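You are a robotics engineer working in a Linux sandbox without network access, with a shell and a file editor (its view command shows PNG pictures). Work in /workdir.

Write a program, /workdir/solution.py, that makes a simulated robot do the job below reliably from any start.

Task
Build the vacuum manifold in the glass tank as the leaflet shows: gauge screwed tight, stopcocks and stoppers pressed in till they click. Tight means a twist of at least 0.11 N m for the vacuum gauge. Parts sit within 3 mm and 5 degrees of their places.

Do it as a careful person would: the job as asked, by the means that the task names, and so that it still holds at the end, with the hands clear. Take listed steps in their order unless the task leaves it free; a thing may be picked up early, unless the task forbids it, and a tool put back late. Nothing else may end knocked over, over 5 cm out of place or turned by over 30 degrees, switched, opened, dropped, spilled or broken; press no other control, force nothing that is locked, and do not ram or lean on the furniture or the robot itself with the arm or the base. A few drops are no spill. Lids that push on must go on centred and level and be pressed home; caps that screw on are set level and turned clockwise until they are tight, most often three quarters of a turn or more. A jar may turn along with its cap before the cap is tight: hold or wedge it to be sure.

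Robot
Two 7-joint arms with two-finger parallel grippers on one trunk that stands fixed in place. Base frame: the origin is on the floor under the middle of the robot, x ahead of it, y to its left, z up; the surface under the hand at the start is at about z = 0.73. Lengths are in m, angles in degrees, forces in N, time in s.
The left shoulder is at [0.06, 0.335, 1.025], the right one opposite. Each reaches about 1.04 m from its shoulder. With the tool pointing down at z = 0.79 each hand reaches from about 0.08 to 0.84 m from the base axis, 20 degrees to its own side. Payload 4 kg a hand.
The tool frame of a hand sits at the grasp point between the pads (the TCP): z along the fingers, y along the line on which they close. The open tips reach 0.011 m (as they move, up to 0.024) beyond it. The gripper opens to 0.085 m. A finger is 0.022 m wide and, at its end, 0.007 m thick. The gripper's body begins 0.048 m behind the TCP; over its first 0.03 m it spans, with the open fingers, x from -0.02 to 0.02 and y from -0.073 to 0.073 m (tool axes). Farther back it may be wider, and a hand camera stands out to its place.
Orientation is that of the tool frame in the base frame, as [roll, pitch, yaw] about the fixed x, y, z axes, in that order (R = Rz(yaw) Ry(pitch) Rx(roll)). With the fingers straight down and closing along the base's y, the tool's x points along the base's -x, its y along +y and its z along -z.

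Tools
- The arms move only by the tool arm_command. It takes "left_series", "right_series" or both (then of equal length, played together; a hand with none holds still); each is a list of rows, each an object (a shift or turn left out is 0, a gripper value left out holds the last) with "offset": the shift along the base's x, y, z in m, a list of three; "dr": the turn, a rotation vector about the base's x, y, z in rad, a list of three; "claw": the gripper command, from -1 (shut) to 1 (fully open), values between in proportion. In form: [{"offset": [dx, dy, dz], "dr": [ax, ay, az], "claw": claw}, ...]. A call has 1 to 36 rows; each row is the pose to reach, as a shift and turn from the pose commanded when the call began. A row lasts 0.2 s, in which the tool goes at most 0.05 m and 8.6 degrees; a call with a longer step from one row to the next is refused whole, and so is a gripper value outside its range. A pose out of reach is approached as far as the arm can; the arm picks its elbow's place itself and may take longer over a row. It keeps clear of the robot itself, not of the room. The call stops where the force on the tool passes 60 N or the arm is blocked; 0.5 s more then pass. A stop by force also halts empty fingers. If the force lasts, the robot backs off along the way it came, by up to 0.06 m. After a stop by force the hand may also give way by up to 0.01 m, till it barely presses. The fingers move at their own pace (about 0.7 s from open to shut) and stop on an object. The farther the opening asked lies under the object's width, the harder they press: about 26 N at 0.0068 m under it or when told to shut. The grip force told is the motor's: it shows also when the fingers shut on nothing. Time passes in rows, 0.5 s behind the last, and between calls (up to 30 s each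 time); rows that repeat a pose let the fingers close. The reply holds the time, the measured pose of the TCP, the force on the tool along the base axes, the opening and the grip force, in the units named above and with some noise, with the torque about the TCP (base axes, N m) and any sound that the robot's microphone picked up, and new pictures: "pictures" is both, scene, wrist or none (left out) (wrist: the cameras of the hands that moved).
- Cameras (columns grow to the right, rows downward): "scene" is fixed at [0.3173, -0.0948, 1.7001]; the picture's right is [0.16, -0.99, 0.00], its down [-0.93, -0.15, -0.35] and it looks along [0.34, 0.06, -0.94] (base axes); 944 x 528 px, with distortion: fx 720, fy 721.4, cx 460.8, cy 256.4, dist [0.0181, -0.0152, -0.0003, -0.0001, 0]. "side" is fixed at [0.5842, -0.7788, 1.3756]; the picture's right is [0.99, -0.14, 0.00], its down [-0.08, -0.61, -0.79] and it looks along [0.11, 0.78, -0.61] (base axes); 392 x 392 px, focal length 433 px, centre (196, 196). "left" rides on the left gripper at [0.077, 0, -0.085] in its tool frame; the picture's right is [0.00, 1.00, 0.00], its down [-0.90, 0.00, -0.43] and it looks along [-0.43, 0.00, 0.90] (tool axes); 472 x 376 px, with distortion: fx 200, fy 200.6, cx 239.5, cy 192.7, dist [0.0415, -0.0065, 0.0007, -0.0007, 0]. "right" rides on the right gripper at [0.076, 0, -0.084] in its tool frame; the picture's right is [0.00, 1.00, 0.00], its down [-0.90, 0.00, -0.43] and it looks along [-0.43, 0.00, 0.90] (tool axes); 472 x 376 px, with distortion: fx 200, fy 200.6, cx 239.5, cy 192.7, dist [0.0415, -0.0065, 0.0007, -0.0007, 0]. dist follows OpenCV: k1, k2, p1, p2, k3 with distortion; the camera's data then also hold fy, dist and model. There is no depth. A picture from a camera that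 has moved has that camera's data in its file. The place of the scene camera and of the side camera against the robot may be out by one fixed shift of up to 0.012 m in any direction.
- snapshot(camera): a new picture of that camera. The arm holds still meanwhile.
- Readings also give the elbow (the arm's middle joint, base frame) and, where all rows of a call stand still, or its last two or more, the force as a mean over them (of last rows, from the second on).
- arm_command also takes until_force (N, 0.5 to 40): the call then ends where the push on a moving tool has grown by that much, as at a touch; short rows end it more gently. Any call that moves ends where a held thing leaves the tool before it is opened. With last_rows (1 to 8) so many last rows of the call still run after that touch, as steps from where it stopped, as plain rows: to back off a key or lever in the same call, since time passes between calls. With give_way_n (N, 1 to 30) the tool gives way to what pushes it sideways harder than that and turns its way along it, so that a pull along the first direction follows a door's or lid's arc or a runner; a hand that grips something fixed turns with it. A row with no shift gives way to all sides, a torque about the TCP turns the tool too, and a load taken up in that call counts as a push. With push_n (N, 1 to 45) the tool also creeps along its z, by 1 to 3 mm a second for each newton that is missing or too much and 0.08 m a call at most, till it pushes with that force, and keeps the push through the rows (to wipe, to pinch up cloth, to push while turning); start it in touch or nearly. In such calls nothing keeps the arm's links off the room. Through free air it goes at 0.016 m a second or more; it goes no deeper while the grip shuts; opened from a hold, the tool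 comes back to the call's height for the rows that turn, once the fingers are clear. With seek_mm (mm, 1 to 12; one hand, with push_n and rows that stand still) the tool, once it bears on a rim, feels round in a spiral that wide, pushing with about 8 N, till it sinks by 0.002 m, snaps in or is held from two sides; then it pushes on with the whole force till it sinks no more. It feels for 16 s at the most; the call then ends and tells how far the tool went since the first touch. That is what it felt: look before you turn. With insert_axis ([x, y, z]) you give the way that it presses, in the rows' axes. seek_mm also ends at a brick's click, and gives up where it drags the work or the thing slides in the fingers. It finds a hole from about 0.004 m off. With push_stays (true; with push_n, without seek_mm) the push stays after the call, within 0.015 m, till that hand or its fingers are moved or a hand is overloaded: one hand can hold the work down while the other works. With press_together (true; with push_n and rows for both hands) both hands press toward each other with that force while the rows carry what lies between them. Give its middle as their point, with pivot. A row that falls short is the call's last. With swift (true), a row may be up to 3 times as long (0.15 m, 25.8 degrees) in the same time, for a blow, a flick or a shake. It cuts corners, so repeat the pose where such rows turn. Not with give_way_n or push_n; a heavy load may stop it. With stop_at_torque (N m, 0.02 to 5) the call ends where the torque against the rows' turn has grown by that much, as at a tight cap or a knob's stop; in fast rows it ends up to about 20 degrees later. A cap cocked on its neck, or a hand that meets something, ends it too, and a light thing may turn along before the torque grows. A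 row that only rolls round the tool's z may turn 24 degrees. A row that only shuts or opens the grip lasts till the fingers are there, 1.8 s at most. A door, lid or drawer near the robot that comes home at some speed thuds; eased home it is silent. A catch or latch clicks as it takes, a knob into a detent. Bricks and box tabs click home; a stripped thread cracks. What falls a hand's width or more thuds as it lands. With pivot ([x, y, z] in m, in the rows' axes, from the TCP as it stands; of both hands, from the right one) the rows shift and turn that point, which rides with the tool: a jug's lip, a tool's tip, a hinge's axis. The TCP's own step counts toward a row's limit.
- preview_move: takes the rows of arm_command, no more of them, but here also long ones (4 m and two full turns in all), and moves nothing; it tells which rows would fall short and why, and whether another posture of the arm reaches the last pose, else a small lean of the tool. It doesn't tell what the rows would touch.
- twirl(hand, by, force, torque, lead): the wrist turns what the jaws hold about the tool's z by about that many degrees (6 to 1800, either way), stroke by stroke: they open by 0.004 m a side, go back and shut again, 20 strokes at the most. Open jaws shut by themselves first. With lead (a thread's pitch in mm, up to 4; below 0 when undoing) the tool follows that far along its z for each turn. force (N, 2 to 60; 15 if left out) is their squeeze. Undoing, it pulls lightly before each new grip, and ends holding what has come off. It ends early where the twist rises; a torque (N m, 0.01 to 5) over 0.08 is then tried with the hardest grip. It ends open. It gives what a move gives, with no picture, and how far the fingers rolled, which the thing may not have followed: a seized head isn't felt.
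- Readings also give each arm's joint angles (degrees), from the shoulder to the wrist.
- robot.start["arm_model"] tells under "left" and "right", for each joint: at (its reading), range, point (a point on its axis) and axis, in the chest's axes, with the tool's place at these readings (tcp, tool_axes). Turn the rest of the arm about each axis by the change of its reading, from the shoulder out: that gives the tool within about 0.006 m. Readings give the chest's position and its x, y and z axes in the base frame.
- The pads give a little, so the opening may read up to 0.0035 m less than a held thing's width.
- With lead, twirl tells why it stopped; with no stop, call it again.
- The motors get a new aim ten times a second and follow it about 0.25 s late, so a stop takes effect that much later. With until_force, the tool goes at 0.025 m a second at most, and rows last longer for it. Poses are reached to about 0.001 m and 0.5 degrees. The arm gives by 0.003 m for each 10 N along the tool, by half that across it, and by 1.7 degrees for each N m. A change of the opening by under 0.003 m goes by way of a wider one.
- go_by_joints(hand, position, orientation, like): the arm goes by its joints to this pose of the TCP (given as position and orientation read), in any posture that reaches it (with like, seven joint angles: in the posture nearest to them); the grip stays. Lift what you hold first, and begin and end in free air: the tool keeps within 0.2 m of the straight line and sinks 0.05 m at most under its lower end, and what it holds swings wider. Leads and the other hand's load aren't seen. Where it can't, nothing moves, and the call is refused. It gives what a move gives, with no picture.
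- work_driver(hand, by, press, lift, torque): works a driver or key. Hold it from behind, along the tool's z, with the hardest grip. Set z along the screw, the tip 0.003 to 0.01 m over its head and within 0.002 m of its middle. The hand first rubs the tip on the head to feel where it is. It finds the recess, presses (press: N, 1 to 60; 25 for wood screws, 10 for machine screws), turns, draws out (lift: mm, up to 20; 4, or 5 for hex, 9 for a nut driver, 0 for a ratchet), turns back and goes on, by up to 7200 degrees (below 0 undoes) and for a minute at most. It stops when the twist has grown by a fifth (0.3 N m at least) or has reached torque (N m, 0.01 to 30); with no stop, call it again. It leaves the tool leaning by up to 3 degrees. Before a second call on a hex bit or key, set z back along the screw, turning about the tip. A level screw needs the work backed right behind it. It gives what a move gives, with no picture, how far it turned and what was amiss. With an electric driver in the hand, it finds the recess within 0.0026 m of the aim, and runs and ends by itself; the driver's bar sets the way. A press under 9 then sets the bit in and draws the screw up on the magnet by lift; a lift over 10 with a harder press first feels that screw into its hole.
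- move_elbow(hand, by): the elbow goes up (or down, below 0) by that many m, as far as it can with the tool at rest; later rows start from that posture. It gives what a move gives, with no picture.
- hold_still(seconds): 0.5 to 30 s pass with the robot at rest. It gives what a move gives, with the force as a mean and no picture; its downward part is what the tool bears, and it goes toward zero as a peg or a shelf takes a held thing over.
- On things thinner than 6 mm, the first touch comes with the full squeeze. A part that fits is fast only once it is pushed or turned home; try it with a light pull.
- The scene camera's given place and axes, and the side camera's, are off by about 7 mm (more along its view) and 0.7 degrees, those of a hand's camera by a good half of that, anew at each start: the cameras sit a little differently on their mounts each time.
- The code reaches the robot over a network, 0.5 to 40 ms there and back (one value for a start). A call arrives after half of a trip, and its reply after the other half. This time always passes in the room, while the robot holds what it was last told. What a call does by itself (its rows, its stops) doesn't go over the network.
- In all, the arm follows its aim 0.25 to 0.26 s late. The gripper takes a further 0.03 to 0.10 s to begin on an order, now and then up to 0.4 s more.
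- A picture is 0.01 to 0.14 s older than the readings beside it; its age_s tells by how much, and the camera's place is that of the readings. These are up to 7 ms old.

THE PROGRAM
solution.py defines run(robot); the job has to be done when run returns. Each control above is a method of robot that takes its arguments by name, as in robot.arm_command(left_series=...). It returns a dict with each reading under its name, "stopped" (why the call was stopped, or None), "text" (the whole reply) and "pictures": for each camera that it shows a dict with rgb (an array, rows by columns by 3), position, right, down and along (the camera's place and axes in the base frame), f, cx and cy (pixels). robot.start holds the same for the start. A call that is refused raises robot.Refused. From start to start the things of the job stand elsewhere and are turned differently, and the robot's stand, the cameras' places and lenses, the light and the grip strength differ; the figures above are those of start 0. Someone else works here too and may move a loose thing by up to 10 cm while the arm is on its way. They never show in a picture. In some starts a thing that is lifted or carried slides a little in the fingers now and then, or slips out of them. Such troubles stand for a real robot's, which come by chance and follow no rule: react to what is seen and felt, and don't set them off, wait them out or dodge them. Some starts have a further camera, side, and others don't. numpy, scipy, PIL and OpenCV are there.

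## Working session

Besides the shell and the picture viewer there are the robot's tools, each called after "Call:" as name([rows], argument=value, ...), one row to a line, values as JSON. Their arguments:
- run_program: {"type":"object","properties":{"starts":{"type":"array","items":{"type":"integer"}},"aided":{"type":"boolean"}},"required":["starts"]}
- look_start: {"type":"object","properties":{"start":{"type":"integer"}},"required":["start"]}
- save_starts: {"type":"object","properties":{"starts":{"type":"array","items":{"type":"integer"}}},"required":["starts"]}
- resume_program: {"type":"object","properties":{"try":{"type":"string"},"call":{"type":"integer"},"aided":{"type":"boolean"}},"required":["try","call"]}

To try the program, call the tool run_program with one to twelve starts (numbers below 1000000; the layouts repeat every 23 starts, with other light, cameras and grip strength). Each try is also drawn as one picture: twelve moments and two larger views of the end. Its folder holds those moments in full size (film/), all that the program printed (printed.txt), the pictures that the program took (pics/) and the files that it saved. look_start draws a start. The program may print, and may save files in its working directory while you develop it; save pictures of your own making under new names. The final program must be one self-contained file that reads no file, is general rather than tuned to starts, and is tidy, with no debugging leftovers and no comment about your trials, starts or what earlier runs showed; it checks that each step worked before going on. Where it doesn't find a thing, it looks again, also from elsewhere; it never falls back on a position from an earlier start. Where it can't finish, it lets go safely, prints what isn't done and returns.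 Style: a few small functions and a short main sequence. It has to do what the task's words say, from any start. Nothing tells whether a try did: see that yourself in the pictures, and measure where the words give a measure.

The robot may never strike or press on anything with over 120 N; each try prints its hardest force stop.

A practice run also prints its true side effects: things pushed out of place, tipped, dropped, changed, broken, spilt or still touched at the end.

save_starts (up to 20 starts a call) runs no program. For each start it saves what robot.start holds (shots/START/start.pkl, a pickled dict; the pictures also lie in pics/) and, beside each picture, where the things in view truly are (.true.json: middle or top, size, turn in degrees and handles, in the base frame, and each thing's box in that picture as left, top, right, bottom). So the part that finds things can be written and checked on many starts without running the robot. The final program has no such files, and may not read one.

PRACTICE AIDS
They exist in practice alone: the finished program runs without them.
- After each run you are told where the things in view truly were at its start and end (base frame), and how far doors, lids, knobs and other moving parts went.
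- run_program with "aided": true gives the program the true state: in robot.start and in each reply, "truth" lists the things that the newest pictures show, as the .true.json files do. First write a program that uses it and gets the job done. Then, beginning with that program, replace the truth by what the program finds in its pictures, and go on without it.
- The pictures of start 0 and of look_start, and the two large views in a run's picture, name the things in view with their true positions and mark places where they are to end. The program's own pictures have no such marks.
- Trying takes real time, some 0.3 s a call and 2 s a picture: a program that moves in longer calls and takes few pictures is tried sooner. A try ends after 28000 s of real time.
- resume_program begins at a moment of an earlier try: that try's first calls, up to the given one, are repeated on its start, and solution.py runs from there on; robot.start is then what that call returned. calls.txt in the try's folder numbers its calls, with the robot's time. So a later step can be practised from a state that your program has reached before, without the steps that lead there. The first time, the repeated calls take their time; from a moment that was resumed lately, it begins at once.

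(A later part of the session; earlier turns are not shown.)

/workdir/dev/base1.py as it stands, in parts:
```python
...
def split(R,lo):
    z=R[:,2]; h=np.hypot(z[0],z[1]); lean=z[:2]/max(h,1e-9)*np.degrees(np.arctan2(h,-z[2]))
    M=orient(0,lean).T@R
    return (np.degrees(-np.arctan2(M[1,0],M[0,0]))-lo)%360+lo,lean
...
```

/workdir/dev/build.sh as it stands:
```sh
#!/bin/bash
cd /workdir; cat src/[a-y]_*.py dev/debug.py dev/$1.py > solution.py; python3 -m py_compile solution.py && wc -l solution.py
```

Call:
run_program(starts=[176,177,178,179,180,181,182,183,184,185])

```text
start 176: the program ran to its end; ended at 1103 s after 689 calls; force stops 0; side effects: none; picture: runs/056_start176/film.png
truly, at the start (base frame, m): manifold tank middle [0.661, 0.074, 0.778], turned -90.0 degrees; collecting rack middle [0.516, 0.37, 0.77], turned 171.0 degrees; tank gasket middle [0.52, 0.077, 0.735], turned -90.0 degrees; manifold cover middle [0.53, -0.177, 0.739], turned -113.0 degrees; collecting tube middle [0.652, 0.356, 0.771], turned -90.0 degrees; orange cartridge middle [0.752, 0.196, 0.765], turned 148.0 degrees; collecting tube middle [0.652, 0.32, 0.771], turned -90.0 degrees; green cartridge middle [0.535, 0.205, 0.765], turned 140.0 degrees; collecting tube middle [0.652, 0.284, 0.771], turned -90.0 degrees; purple cartridge middle [0.569, -0.046, 0.765], turned 95.0 degrees; collecting tube middle [0.652, 0.248, 0.771], turned -90.0 degrees; yellow cartridge middle [0.564, 0.294, 0.765], turned 146.0 degrees; vacuum gauge middle [0.75, -0.076, 0.75], turned -149.0 degrees; stopcock middle [0.653, -0.065, 0.746], turned -67.0 degrees; cartridge stopper middle [0.579, -0.008, 0.739], turned 13.0 degrees; stopcock middle [0.462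, 0.095, 0.746], turned -140.0 degrees
truly, at the end (base frame, m): manifold tank middle [0.661, 0.074, 0.778], turned -90.0 degrees; collecting rack middle [0.66, 0.075, 0.782], turned -90.0 degrees; tank gasket middle [0.662, 0.073, 0.825], turned 90.0 degrees; manifold cover middle [0.662, 0.074, 0.835], turned -90.0 degrees; collecting tube middle [0.66, 0.035, 0.783], turned 180.0 degrees; orange cartridge middle [0.662, 0.147, 0.893], turned -92.0 degrees; collecting tube middle [0.66, 0.115, 0.783], turned 1.0 degrees; green cartridge middle [0.662, 0.114, 0.893], turned -175.0 degrees; collecting tube middle [0.66, 0.003, 0.783], turned 92.0 degrees; purple cartridge middle [0.662, 0.034, 0.893], turned -160.0 degrees; collecting tube middle [0.66, 0.148, 0.783], turned -91.0 degrees; yellow cartridge middle [0.662, 0.0, 0.893], turned -153.0 degrees; vacuum gauge middle [0.662, 0.074, 0.856], turned -134.0 degrees; stopcock middle [0.659, 0.001, 0.852], turned -93.0 degrees; cartridge stopper middle [0.662, 0.034, 0.931], turned 11.0 degrees; stopcock middle [0.66, 0.147, 0.852], turned -89.0 degrees

start 177: the program ran to its end; ended at 943 s after 573 calls; force stops 0; side effects: none; picture: runs/056_start177/film.png
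truly, at the start (base frame, m): manifold tank middle [0.661, 0.062, 0.778], turned -85.0 degrees; collecting rack middle [0.524, 0.286, 0.77], turned 81.0 degrees; tank gasket middle [0.538, 0.076, 0.735], turned -82.0 degrees; manifold cover middle [0.504, -0.155, 0.739], turned -95.0 degrees; collecting tube middle [0.637, 0.337, 0.771], turned -95.0 degrees; orange cartridge middle [0.757, 0.11, 0.765], turned 37.0 degrees; collecting tube middle [0.634, 0.301, 0.771], turned -95.0 degrees; green cartridge middle [0.763, 0.356, 0.765], turned 127.0 degrees; collecting tube middle [0.631, 0.265, 0.771], turned -95.0 degrees; purple cartridge middle [0.457, 0.328, 0.765], turned -98.0 degrees; collecting tube middle [0.628, 0.229, 0.771], turned -95.0 degrees; yellow cartridge middle [0.455, 0.145, 0.765], turned -75.0 degrees; vacuum gauge middle [0.855, -0.196, 0.75], turned 177.0 degrees; stopcock middle [0.584, -0.141, 0.746], turned 138.0 degrees; cartridge stopper middle [0.46, 0.019, 0.739], turned -93.0 degrees; stopcock middle [0.46, -0.019, 0.746], turned -63.0 degrees
truly, at the end (base frame, m): manifold tank middle [0.661, 0.062, 0.778], turned -85.0 degrees; collecting rack middle [0.661, 0.061, 0.782], turned -85.0 degrees; tank gasket middle [0.661, 0.062, 0.825], turned -85.0 degrees; manifold cover middle [0.661, 0.062, 0.835], turned -86.0 degrees; collecting tube middle [0.657, 0.101, 0.783], turned -160.0 degrees; orange cartridge middle [0.655, 0.134, 0.893], turned -18.0 degrees; collecting tube middle [0.665, 0.022, 0.783], turned -175.0 degrees; green cartridge middle [0.657, 0.101, 0.893], turned -169.0 degrees; collecting tube middle [0.667, -0.011, 0.783], turned 116.0 degrees; purple cartridge middle [0.664, 0.022, 0.893], turned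 12.0 degrees; collecting tube middle [0.654, 0.134, 0.783], turned -86.0 degrees; yellow cartridge middle [0.666, -0.011, 0.893], turned 20.0 degrees; vacuum gauge middle [0.661, 0.062, 0.856], turned 152.0 degrees; stopcock middle [0.655, 0.101, 0.852], turned -85.0 degrees; cartridge stopper middle [0.655, 0.134, 0.931], turned -178.0 degrees; stopcock middle [0.652, 0.134, 0.852], turned -85.0 degrees

start 178: the program ran to its end; ended at 1025 s after 631 calls; force stops 0; side effects: none; picture: runs/056_start178/film.png
truly, at the start (base frame, m): manifold tank middle [0.657, 0.04, 0.778], turned -94.0 degrees; collecting rack middle [0.553, 0.236, 0.77], turned -90.0 degrees; tank gasket middle [0.52, 0.027, 0.735], turned -90.0 degrees; manifold cover middle [0.524, -0.226, 0.739], turned 132.0 degrees; collecting tube middle [0.652, 0.306, 0.771], turned -90.0 degrees; orange cartridge middle [0.626, 0.349, 0.765], turned 104.0 degrees; collecting tube middle [0.652, 0.27, 0.771], turned -90.0 degrees; green cartridge middle [0.754, 0.277, 0.765], turned -97.0 degrees; collecting tube middle [0.652, 0.234, 0.771], turned -90.0 degrees; purple cartridge middle [0.844, 0.291, 0.765], turned 49.0 degrees; collecting tube middle [0.652, 0.198, 0.771], turned -90.0 degrees; yellow cartridge middle [0.497, 0.246, 0.765], turned 122.0 degrees; vacuum gauge middle [0.786, -0.233, 0.75], turned 107.0 degrees; stopcock middle [0.589, -0.106, 0.746], turned 67.0 degrees; cartridge stopper middle [0.564, 0.007, 0.739], turned -34.0 degrees; stopcock middle [0.761, -0.145, 0.746], turned 140.0 degrees
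truly, at the end (base frame, m): manifold tank middle [0.657, 0.04, 0.778], turned -94.0 degrees; collecting rack middle [0.657, 0.041, 0.782], turned 86.0 degrees; tank gasket middle [0.657, 0.04, 0.825], turned -94.0 degrees; manifold cover middle [0.657, 0.04, 0.835], turned 86.0 degrees; collecting tube middle [0.66, 0.081, 0.783], turned -5.0 degrees; orange cartridge middle [0.662, 0.113, 0.893], turned 175.0 degrees; collecting tube middle [0.654, 0.002, 0.783], turned 176.0 degrees; green cartridge middle [0.659, 0.08, 0.893], turned -41.0 degrees; collecting tube middle [0.651, -0.031, 0.783], turned 85.0 degrees; purple cartridge middle [0.655, 0.0, 0.893], turned 1.0 degrees; collecting tube middle [0.663, 0.114, 0.783], turned 86.0 degrees; yellow cartridge middle [0.652, -0.033, 0.893], turned -167.0 degrees; vacuum gauge middle [0.657, 0.04, 0.856], turned 104.0 degrees; stopcock middle [0.657, 0.08, 0.852], turned -94.0 degrees; cartridge stopper middle [0.655, 0.0, 0.931], turned -23.0 degrees; stopcock middle [0.649, -0.033, 0.852], turned -92.0 degrees

start 179: the program ran to its end; ended at 1111 s after 704 calls; force stops 0; side effects: none; picture: runs/056_start179/film.png
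truly, at the start (base frame, m): manifold tank middle [0.667, 0.011, 0.778], turned -90.0 degrees; collecting rack middle [0.519, 0.235, 0.77], turned -106.0 degrees; tank gasket middle [0.511, 0.035, 0.735], turned -90.0 degrees; manifold cover middle [0.495, -0.238, 0.739], turned -110.0 degrees; collecting tube middle [0.644, 0.27, 0.771], turned -71.0 degrees; orange cartridge middle [0.723, 0.361, 0.765], turned 91.0 degrees; collecting tube middle [0.655, 0.236, 0.771], turned -71.0 degrees; green cartridge middle [0.434, 0.215, 0.765], turned -116.0 degrees; collecting tube middle [0.667, 0.202, 0.771], turned -71.0 degrees; purple cartridge middle [0.84, 0.329, 0.765], turned -73.0 degrees; collecting tube middle [0.679, 0.168, 0.771], turned -71.0 degrees; yellow cartridge middle [0.547, 0.353, 0.765], turned 107.0 degrees; vacuum gauge middle [0.736, -0.285, 0.75], turned 3.0 degrees; stopcock middle [0.487, -0.103, 0.746], turned -62.0 degrees; cartridge stopper middle [0.598, -0.239, 0.739], turned 178.0 degrees; stopcock middle [0.451, -0.013, 0.746], turned -99.0 degrees
truly, at the end (base frame, m): manifold tank middle [0.667, 0.011, 0.778], turned -90.0 degrees; collecting rack middle [0.667, 0.011, 0.782], turned 91.0 degrees; tank gasket middle [0.668, 0.011, 0.825], turned 90.0 degrees; manifold cover middle [0.668, 0.012, 0.835], turned 90.0 degrees; collecting tube middle [0.669, -0.029, 0.783], turned 180.0 degrees; orange cartridge middle [0.668, 0.085, 0.893], turned 31.0 degrees; collecting tube middle [0.667, 0.052, 0.783], turned -180.0 degrees; green cartridge middle [0.668, 0.052, 0.893], turned -92.0 degrees; collecting tube middle [0.666, 0.085, 0.783], turned 91.0 degrees; purple cartridge middle [0.667, -0.028, 0.893], turned -108.0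 degrees; collecting tube middle [0.669, -0.062, 0.783], turned -89.0 degrees; yellow cartridge middle [0.667, -0.061, 0.893], turned -14.0 degrees; vacuum gauge middle [0.668, 0.012, 0.856], turned 78.0 degrees; stopcock middle [0.665, 0.052, 0.852], turned -91.0 degrees; cartridge stopper middle [0.667, -0.028, 0.931], turned -152.0 degrees; stopcock middle [0.665, 0.085, 0.852], turned -91.0 degrees

start 180: the program ran to its end; ended at 1329 s after 829 calls; force stops 0; side effects: none; picture: runs/056_start180/film.png
truly, at the start (base frame, m): manifold tank middle [0.655, 0.027, 0.778], turned -90.0 degrees; collecting rack middle [0.508, 0.236, 0.77], turned -176.0 degrees; tank gasket middle [0.546, 0.034, 0.735], turned -86.0 degrees; manifold cover middle [0.516, -0.193, 0.739], turned -89.0 degrees; collecting tube middle [0.652, 0.306, 0.771], turned -90.0 degrees; orange cartridge middle [0.828, 0.282, 0.765], turned 22.0 degrees; collecting tube middle [0.652, 0.27, 0.771], turned -90.0 degrees; green cartridge middle [0.776, 0.33, 0.765], turned 91.0 degrees; collecting tube middle [0.652, 0.234, 0.771], turned -90.0 degrees; purple cartridge middle [0.741, 0.133, 0.739], turned -166.0 degrees; collecting tube middle [0.652, 0.198, 0.771], turned -90.0 degrees; yellow cartridge middle [0.751, 0.077, 0.765], turned -98.0 degrees; vacuum gauge middle [0.557, -0.009, 0.75], turned -102.0 degrees; stopcock middle [0.731, -0.017, 0.746], turned -80.0 degrees; cartridge stopper middle [0.583, -0.162, 0.739], turned 20.0 degrees; stopcock middle [0.71, 0.118, 0.74], turned -76.0 degrees
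truly, at the end (base frame, m): manifold tank middle [0.655, 0.027, 0.778], turned -90.0 degrees; collecting rack middle [0.655, 0.026, 0.782], turned 90.0 degrees; tank gasket middle [0.655, 0.027, 0.825], turned 90.0 degrees; manifold cover middle [0.655, 0.027, 0.835], turned 89.0 degrees; collecting tube middle [0.655, -0.014, 0.783], turned -180.0 degrees; orange cartridge middle [0.656, 0.1, 0.893], turned -23.0 degrees; collecting tube middle [0.655, 0.065, 0.783], turned 0.0 degrees; green cartridge middle [0.656, 0.067, 0.893], turned 40.0 degrees; collecting tube middle [0.655, -0.047, 0.783], turned 89.0 degrees; purple cartridge middle [0.655, -0.013, 0.893], turned 22.0 degrees; collecting tube middle [0.655, 0.099, 0.783], turned -90.0 degrees; yellow cartridge middle [0.655, -0.046, 0.893], turned -143.0 degrees; vacuum gauge middle [0.655, 0.027, 0.856], turned 108.0 degrees; stopcock middle [0.652, -0.013, 0.852], turned -93.0 degrees; cartridge stopper middle [0.656, 0.067, 0.931], turned -24.0 degrees; stopcock middle [0.652, -0.046, 0.852], turned -92.0 degrees

start 181: the program ran to its end; ended at 1203 s after 736 calls; force stops 0; side effects: none; picture: runs/056_start181/film.png
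truly, at the start (base frame, m): manifold tank middle [0.656, -0.013, 0.778], turned -45.0 degrees; collecting rack middle [0.398, 0.034, 0.77], turned 152.0 degrees; tank gasket middle [0.552, -0.123, 0.735], turned -41.0 degrees; manifold cover middle [0.726, -0.31, 0.739], turned 151.0 degrees; collecting tube middle [0.457, 0.182, 0.771], turned -45.0 degrees; orange cartridge middle [0.443, 0.216, 0.765], turned 61.0 degrees; collecting tube middle [0.482, 0.157, 0.771], turned -45.0 degrees; green cartridge middle [0.672, 0.114, 0.765], turned 83.0 degrees; collecting tube middle [0.508, 0.132, 0.771], turned -45.0 degrees; purple cartridge middle [0.431, 0.118, 0.765], turned 52.0 degrees; collecting tube middle [0.533, 0.106, 0.771], turned -45.0 degrees; yellow cartridge middle [0.593, 0.27, 0.765], turned -98.0 degrees; vacuum gauge middle [0.625, -0.115, 0.75], turned -159.0 degrees; stopcock middle [0.951, -0.085, 0.746], turned 28.0 degrees; cartridge stopper middle [0.479, 0.073, 0.739], turned 133.0 degrees; stopcock middle [0.71, 0.086, 0.746], turned -147.0 degrees
truly, at the end (base frame, m): manifold tank middle [0.656, -0.013, 0.778], turned -45.0 degrees; collecting rack middle [0.657, -0.013, 0.782], turned 135.0 degrees; tank gasket middle [0.657, -0.012, 0.825], turned 135.0 degrees; manifold cover middle [0.656, -0.012, 0.835], turned -45.0 degrees; collecting tube middle [0.63, 0.015, 0.783], turned -113.0 degrees; orange cartridge middle [0.604, 0.039, 0.893], turned 166.0 degrees; collecting tube middle [0.685, -0.041, 0.783], turned 10.0 degrees; green cartridge middle [0.628, 0.016, 0.893], turned -172.0 degrees; collecting tube middle [0.606, 0.038, 0.783], turned -46.0 degrees; purple cartridge middle [0.684, -0.041, 0.893], turned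 -5.0 degrees; collecting tube middle [0.709, -0.064, 0.783], turned 155.0 degrees; yellow cartridge middle [0.708, -0.064, 0.893], turned -98.0 degrees; vacuum gauge middle [0.656, -0.012, 0.856], turned 154.0 degrees; stopcock middle [0.706, -0.066, 0.852], turned -45.0 degrees; cartridge stopper middle [0.604, 0.039, 0.931], turned -92.0 degrees; stopcock middle [0.626, 0.014, 0.852], turned -45.0 degrees

start 182: the program ran to its end; ended at 1118 s after 681 calls; force stops 0; side effects: none; picture: runs/056_start182/film.png
truly, at the start (base frame, m): manifold tank middle [0.652, 0.117, 0.778], turned -90.0 degrees; collecting rack middle [0.513, 0.414, 0.77], turned 13.0 degrees; tank gasket middle [0.511, 0.111, 0.735], turned -89.0 degrees; manifold cover middle [0.512, -0.098, 0.739], turned -88.0 degrees; collecting tube middle [0.652, 0.406, 0.771], turned -90.0 degrees; orange cartridge middle [0.749, -0.002, 0.765], turned 89.0 degrees; collecting tube middle [0.652, 0.37, 0.771], turned -90.0 degrees; green cartridge middle [0.727, 0.182, 0.765], turned 79.0 degrees; collecting tube middle [0.652, 0.334, 0.771], turned -90.0 degrees; purple cartridge middle [0.51, 0.261, 0.765], turned 148.0 degrees; collecting tube middle [0.652, 0.298, 0.771], turned -90.0 degrees; yellow cartridge middle [0.792, 0.379, 0.765], turned 46.0 degrees; vacuum gauge middle [0.869, -0.15, 0.75], turned 13.0 degrees; stopcock middle [0.687, -0.207, 0.746], turned -95.0 degrees; cartridge stopper middle [0.504, 0.131, 0.739], turned -2.0 degrees; stopcock middle [0.451, -0.113, 0.746], turned 37.0 degrees
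truly, at the end (base frame, m): manifold tank middle [0.652, 0.117, 0.778], turned -90.0 degrees; collecting rack middle [0.652, 0.119, 0.782], turned 91.0 degrees; tank gasket middle [0.652, 0.118, 0.825], turned -89.0 degrees; manifold cover middle [0.652, 0.118, 0.835], turned -89.0 degrees; collecting tube middle [0.653, 0.046, 0.783], turned -89.0 degrees; orange cartridge middle [0.651, 0.191, 0.893], turned 45.0 degrees; collecting tube middle [0.651, 0.159, 0.783], turned -15.0 degrees; green cartridge middle [0.651, 0.158, 0.893], turned -9.0 degrees; collecting tube middle [0.653, 0.078, 0.783], turned 0.0 degrees; purple cartridge middle [0.653, 0.078, 0.893], turned 119.0 degrees; collecting tube middle [0.651, 0.192, 0.783], turned 91.0 degrees; yellow cartridge middle [0.653, 0.045, 0.893], turned -27.0 degrees; vacuum gauge middle [0.652, 0.118, 0.856], turned 44.0 degrees; stopcock middle [0.65, 0.045, 0.852], turned -90.0 degrees; cartridge stopper middle [0.651, 0.191, 0.931], turned 105.0 degrees; stopcock middle [0.648, 0.158, 0.852], turned -89.0 degrees

start 183: the program ran to its end; ended at 1012 s after 637 calls; force stops 0; side effects: none; picture: runs/056_start183/film.png
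truly, at the start (base frame, m): manifold tank middle [0.653, -0.037, 0.778], turned -57.0 degrees; collecting rack middle [0.386, 0.046, 0.77], turned 153.0 degrees; tank gasket middle [0.561, -0.108, 0.735], turned -45.0 degrees; manifold cover middle [0.718, -0.265, 0.739], turned -45.0 degrees; collecting tube middle [0.457, 0.182, 0.771], turned -45.0 degrees; orange cartridge middle [0.488, 0.06, 0.765], turned -77.0 degrees; collecting tube middle [0.482, 0.157, 0.771], turned -45.0 degrees; green cartridge middle [0.545, 0.298, 0.765], turned -145.0 degrees; collecting tube middle [0.508, 0.132, 0.771], turned -45.0 degrees; purple cartridge middle [0.62, 0.179, 0.765], turned 77.0 degrees; collecting tube middle [0.533, 0.106, 0.771], turned -45.0 degrees; yellow cartridge middle [0.432, -0.093, 0.765], turned -107.0 degrees; vacuum gauge middle [0.584, -0.209, 0.75], turned 114.0 degrees; stopcock middle [0.789, -0.007, 0.746], turned -112.0 degrees; cartridge stopper middle [0.733, -0.196, 0.739], turned 30.0 degrees; stopcock middle [0.477, -0.115, 0.746], turned -120.0 degrees
truly, at the end (base frame, m): manifold tank middle [0.653, -0.037, 0.778], turned -57.0 degrees; collecting rack middle [0.654, -0.037, 0.782], turned 124.0 degrees; tank gasket middle [0.652, -0.037, 0.825], turned 123.0 degrees; manifold cover middle [0.652, -0.037, 0.835], turned 123.0 degrees; collecting tube middle [0.676, -0.071, 0.783], turned -167.0 degrees; orange cartridge middle [0.612, 0.024, 0.893], turned 31.0 degrees; collecting tube middle [0.613, 0.024, 0.783], turned -57.0 degrees; green cartridge middle [0.63, -0.003, 0.893], turned -82.0 degrees; collecting tube middle [0.632, -0.003, 0.783], turned -83.0 degrees; purple cartridge middle [0.674, -0.07, 0.893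], turned 21.0 degrees; collecting tube middle [0.695, -0.097, 0.783], turned 123.0 degrees; yellow cartridge middle [0.692, -0.098, 0.893], turned 107.0 degrees; vacuum gauge middle [0.652, -0.037, 0.856], turned -175.0 degrees; stopcock middle [0.671, -0.072, 0.852], turned -58.0 degrees; cartridge stopper middle [0.63, -0.003, 0.931], turned 49.0 degrees; stopcock middle [0.609, 0.022, 0.852], turned -57.0 degrees

start 184: the program ran to its end; ended at 1185 s after 726 calls; force stops 0; side effects: none; picture: runs/056_start184/film.png
truly, at the start (base frame, m): manifold tank middle [0.643, -0.024, 0.778], turned -98.0 degrees; collecting rack middle [0.502, 0.2, 0.77], turned -99.0 degrees; tank gasket middle [0.523, -0.017, 0.735], turned -91.0 degrees; manifold cover middle [0.526, -0.246, 0.739], turned -91.0 degrees; collecting tube middle [0.641, 0.254, 0.771], turned -90.0 degrees; orange cartridge middle [0.572, 0.192, 0.765], turned -163.0 degrees; collecting tube middle [0.641, 0.218, 0.771], turned -90.0 degrees; green cartridge middle [0.799, 0.278, 0.765], turned 44.0 degrees; collecting tube middle [0.64, 0.182, 0.771], turned -90.0 degrees; purple cartridge middle [0.743, -0.041, 0.765], turned -9.0 degrees; collecting tube middle [0.64, 0.146, 0.771], turned -90.0 degrees; yellow cartridge middle [0.746, 0.095, 0.765], turned 1.0 degrees; vacuum gauge middle [0.71, -0.398, 0.75], turned 113.0 degrees; stopcock middle [0.467, -0.216, 0.746], turned 11.0 degrees; cartridge stopper middle [0.466, -0.136, 0.739], turned 100.0 degrees; stopcock middle [0.739, -0.089, 0.746], turned 108.0 degrees
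truly, at the end (base frame, m): manifold tank middle [0.643, -0.023, 0.778], turned -98.0 degrees; collecting rack middle [0.644, -0.024, 0.782], turned -99.0 degrees; tank gasket middle [0.642, -0.023, 0.825], turned 81.0 degrees; manifold cover middle [0.642, -0.022, 0.835], turned -98.0 degrees; collecting tube middle [0.632, -0.097, 0.783], turned -46.0 degrees; orange cartridge middle [0.653, 0.05, 0.893], turned -97.0 degrees; collecting tube middle [0.638, -0.063, 0.783], turned 171.0 degrees; green cartridge middle [0.648, 0.017, 0.893], turned -40.0 degrees; collecting tube middle [0.65, 0.015, 0.783], turned 173.0 degrees; purple cartridge middle [0.636, -0.062, 0.893], turned -19.0 degrees; collecting tube middle [0.655, 0.049, 0.783], turned 81.0 degrees; yellow cartridge middle [0.631, -0.094, 0.893], turned -51.0 degrees; vacuum gauge middle [0.642, -0.022, 0.856], turned 71.0 degrees; stopcock middle [0.65, 0.05, 0.852], turned -97.0 degrees; cartridge stopper middle [0.636, -0.062, 0.931], turned 106.0 degrees; stopcock middle [0.633, -0.061, 0.852], turned -98.0 degrees

start 185: the program ran to its end; ended at 1086 s after 684 calls; force stops 0; side effects: none; picture: runs/056_start185/film.png
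truly, at the start (base frame, m): manifold tank middle [0.686, 0.151, 0.778], turned -92.0 degrees; collecting rack middle [0.574, 0.334, 0.77], turned -95.0 degrees; tank gasket middle [0.569, 0.095, 0.735], turned -90.0 degrees; manifold cover middle [0.545, -0.13, 0.739], turned -81.0 degrees; collecting tube middle [0.726, 0.409, 0.771], turned -86.0 degrees; orange cartridge middle [0.488, 0.406, 0.765], turned 49.0 degrees; collecting tube middle [0.728, 0.373, 0.771], turned -86.0 degrees; green cartridge middle [0.661, 0.404, 0.765], turned -149.0 degrees; collecting tube middle [0.731, 0.337, 0.771], turned -86.0 degrees; purple cartridge middle [0.502, 0.256, 0.765], turned -135.0 degrees; collecting tube middle [0.733, 0.301, 0.771], turned -86.0 degrees; yellow cartridge middle [0.507, 0.354, 0.765], turned -130.0 degrees; vacuum gauge middle [0.871, -0.145, 0.75], turned 31.0 degrees; stopcock middle [0.803, 0.15, 0.746], turned -99.0 degrees; cartridge stopper middle [0.562, 0.079, 0.739], turned 23.0 degrees; stopcock middle [0.665, -0.002, 0.746], turned -18.0 degrees
truly, at the end (base frame, m): manifold tank middle [0.686, 0.151, 0.778], turned -92.0 degrees; collecting rack middle [0.686, 0.151, 0.782], turned -93.0 degrees; tank gasket middle [0.686, 0.151, 0.825], turned 88.0 degrees; manifold cover middle [0.686, 0.152, 0.835], turned 88.0 degrees; collecting tube middle [0.688, 0.19, 0.783], turned 164.0 degrees; orange cartridge middle [0.688, 0.225, 0.893], turned 106.0 degrees; collecting tube middle [0.689, 0.224, 0.783], turned 87.0 degrees; green cartridge middle [0.687, 0.192, 0.893], turned -122.0 degrees; collecting tube middle [0.683, 0.078, 0.783], turned 87.0 degrees; purple cartridge middle [0.684, 0.112, 0.893], turned -46.0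 degrees; collecting tube middle [0.684, 0.111, 0.783], turned 59.0 degrees; yellow cartridge middle [0.683, 0.079, 0.893], turned -72.0 degrees; vacuum gauge middle [0.686, 0.152, 0.856], turned 48.0 degrees; stopcock middle [0.685, 0.192, 0.852], turned -91.0 degrees; cartridge stopper middle [0.687, 0.192, 0.931], turned -69.0 degrees; stopcock middle [0.68, 0.079, 0.852], turned -93.0 degrees
```

```bash
cd /workdir; cmp solution.py runs/056_start176/solution.py && echo same; for r in runs/056_*; do echo "$r: $(wc -c < $r/printed.txt) $(ls $r/film | tail -3 | tr '\n' ' ') $(ls $r/pics/*.png | wc -l)"; done; ls runs/056_start176/film runs/056_start176; ls runs/056_start176/pics | tail -8
```

```text
same
runs/056_start176: 0 09_884s.png 10_981s.png 11_1103s.png  133
runs/056_start177: 0 09_641s.png 10_878s.png 11_943s.png  116
runs/056_start178: 0 09_758s.png 10_888s.png 11_1025s.png  122
runs/056_start179: 0 09_880s.png 10_976s.png 11_1111s.png  125
runs/056_start180: 0 09_998s.png 10_1168s.png 11_1329s.png  168
runs/056_start181: 0 09_946s.png 10_1052s.png 11_1203s.png  142
runs/056_start182: 0 09_856s.png 10_959s.png 11_1118s.png  137
runs/056_start183: 0 09_817s.png 10_908s.png 11_1012s.png  121
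runs/056_start184: 0 09_895s.png 10_1048s.png 11_1185s.png  148
runs/056_start185: 0 09_856s.png 10_949s.png 11_1086s.png  119
runs/056_start176:
calls.txt
film
film.png
pics
printed.txt
solution.py

runs/056_start176/film:
00_0s.png
01_40s.png
02_66s.png
03_142s.png
04_202s.png
05_285s.png
06_355s.png
07_493s.png
08_679s.png
09_884s.png
10_981s.png
11_1103s.png
729_right.json
729_right.png
734_right.json
734_right.png
738_left.json
738_left.png
741_left.json
741_left.png
```

```bash
cd /workdir && cat > dev/t5.py <<'E'
import glob,cv2,numpy as np,sys
ims=[]
for r in sorted(glob.glob(f'/workdir/runs/{sys.argv[1]}_*')):
    P=sorted(glob.glob(r+'/pics/*.png'),key=lambda f:int(f.split('/')[-1].split('_')[0]))[-2:]
    for p in P:
        im=cv2.imread(p)[20:290,46:426].copy(); cv2.putText(im,r[-3:],(4,18),0,0.6,(0,0,255),2); ims.append(im)
cv2.imwrite('/workdir/pics/a.png',np.vstack([np.hstack(ims[i:i+4]) for i in range(0,len(ims),4)]))
E
python3 dev/t5.py 056
```

```text
(no output)
```

View /workdir/pics/a.png

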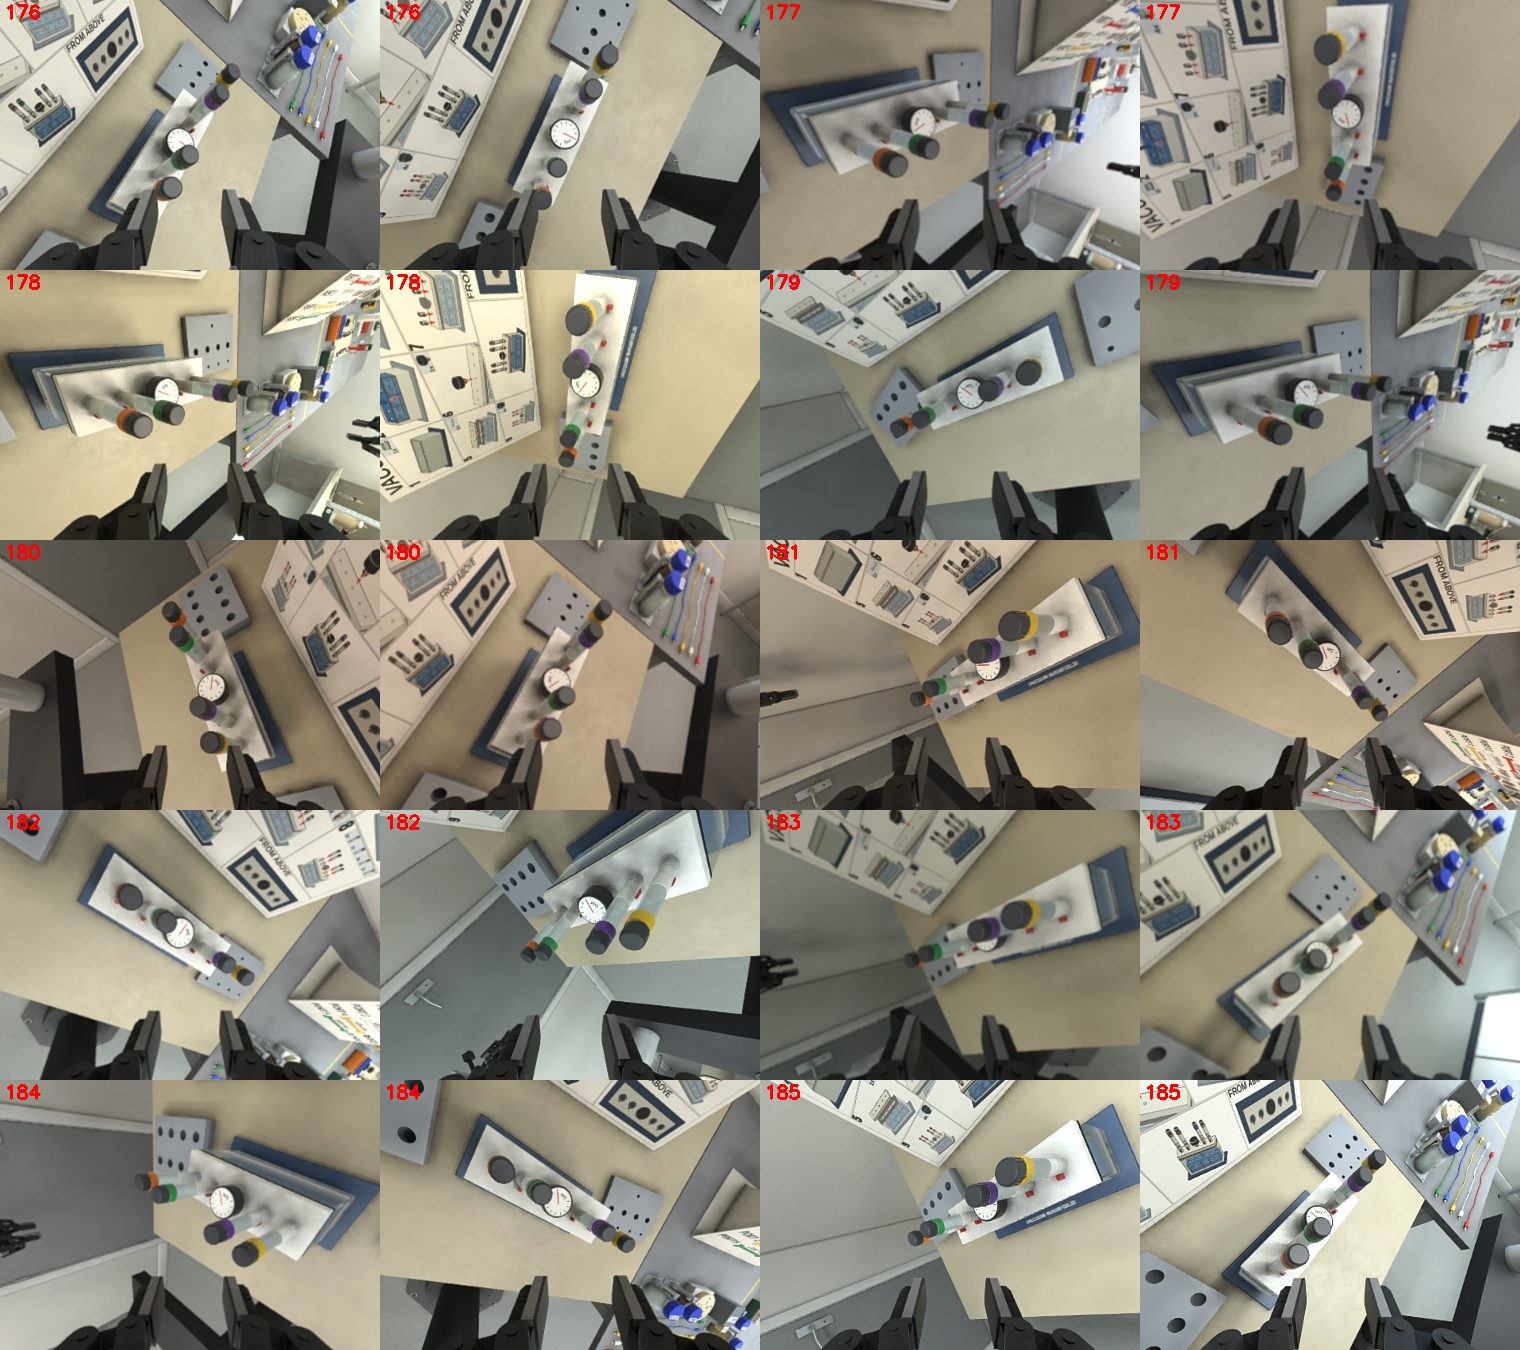

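```bash
cd /workdir && cp -r src src_056 && bash dev/build.sh m2
```

```text
2363 solution.py
```

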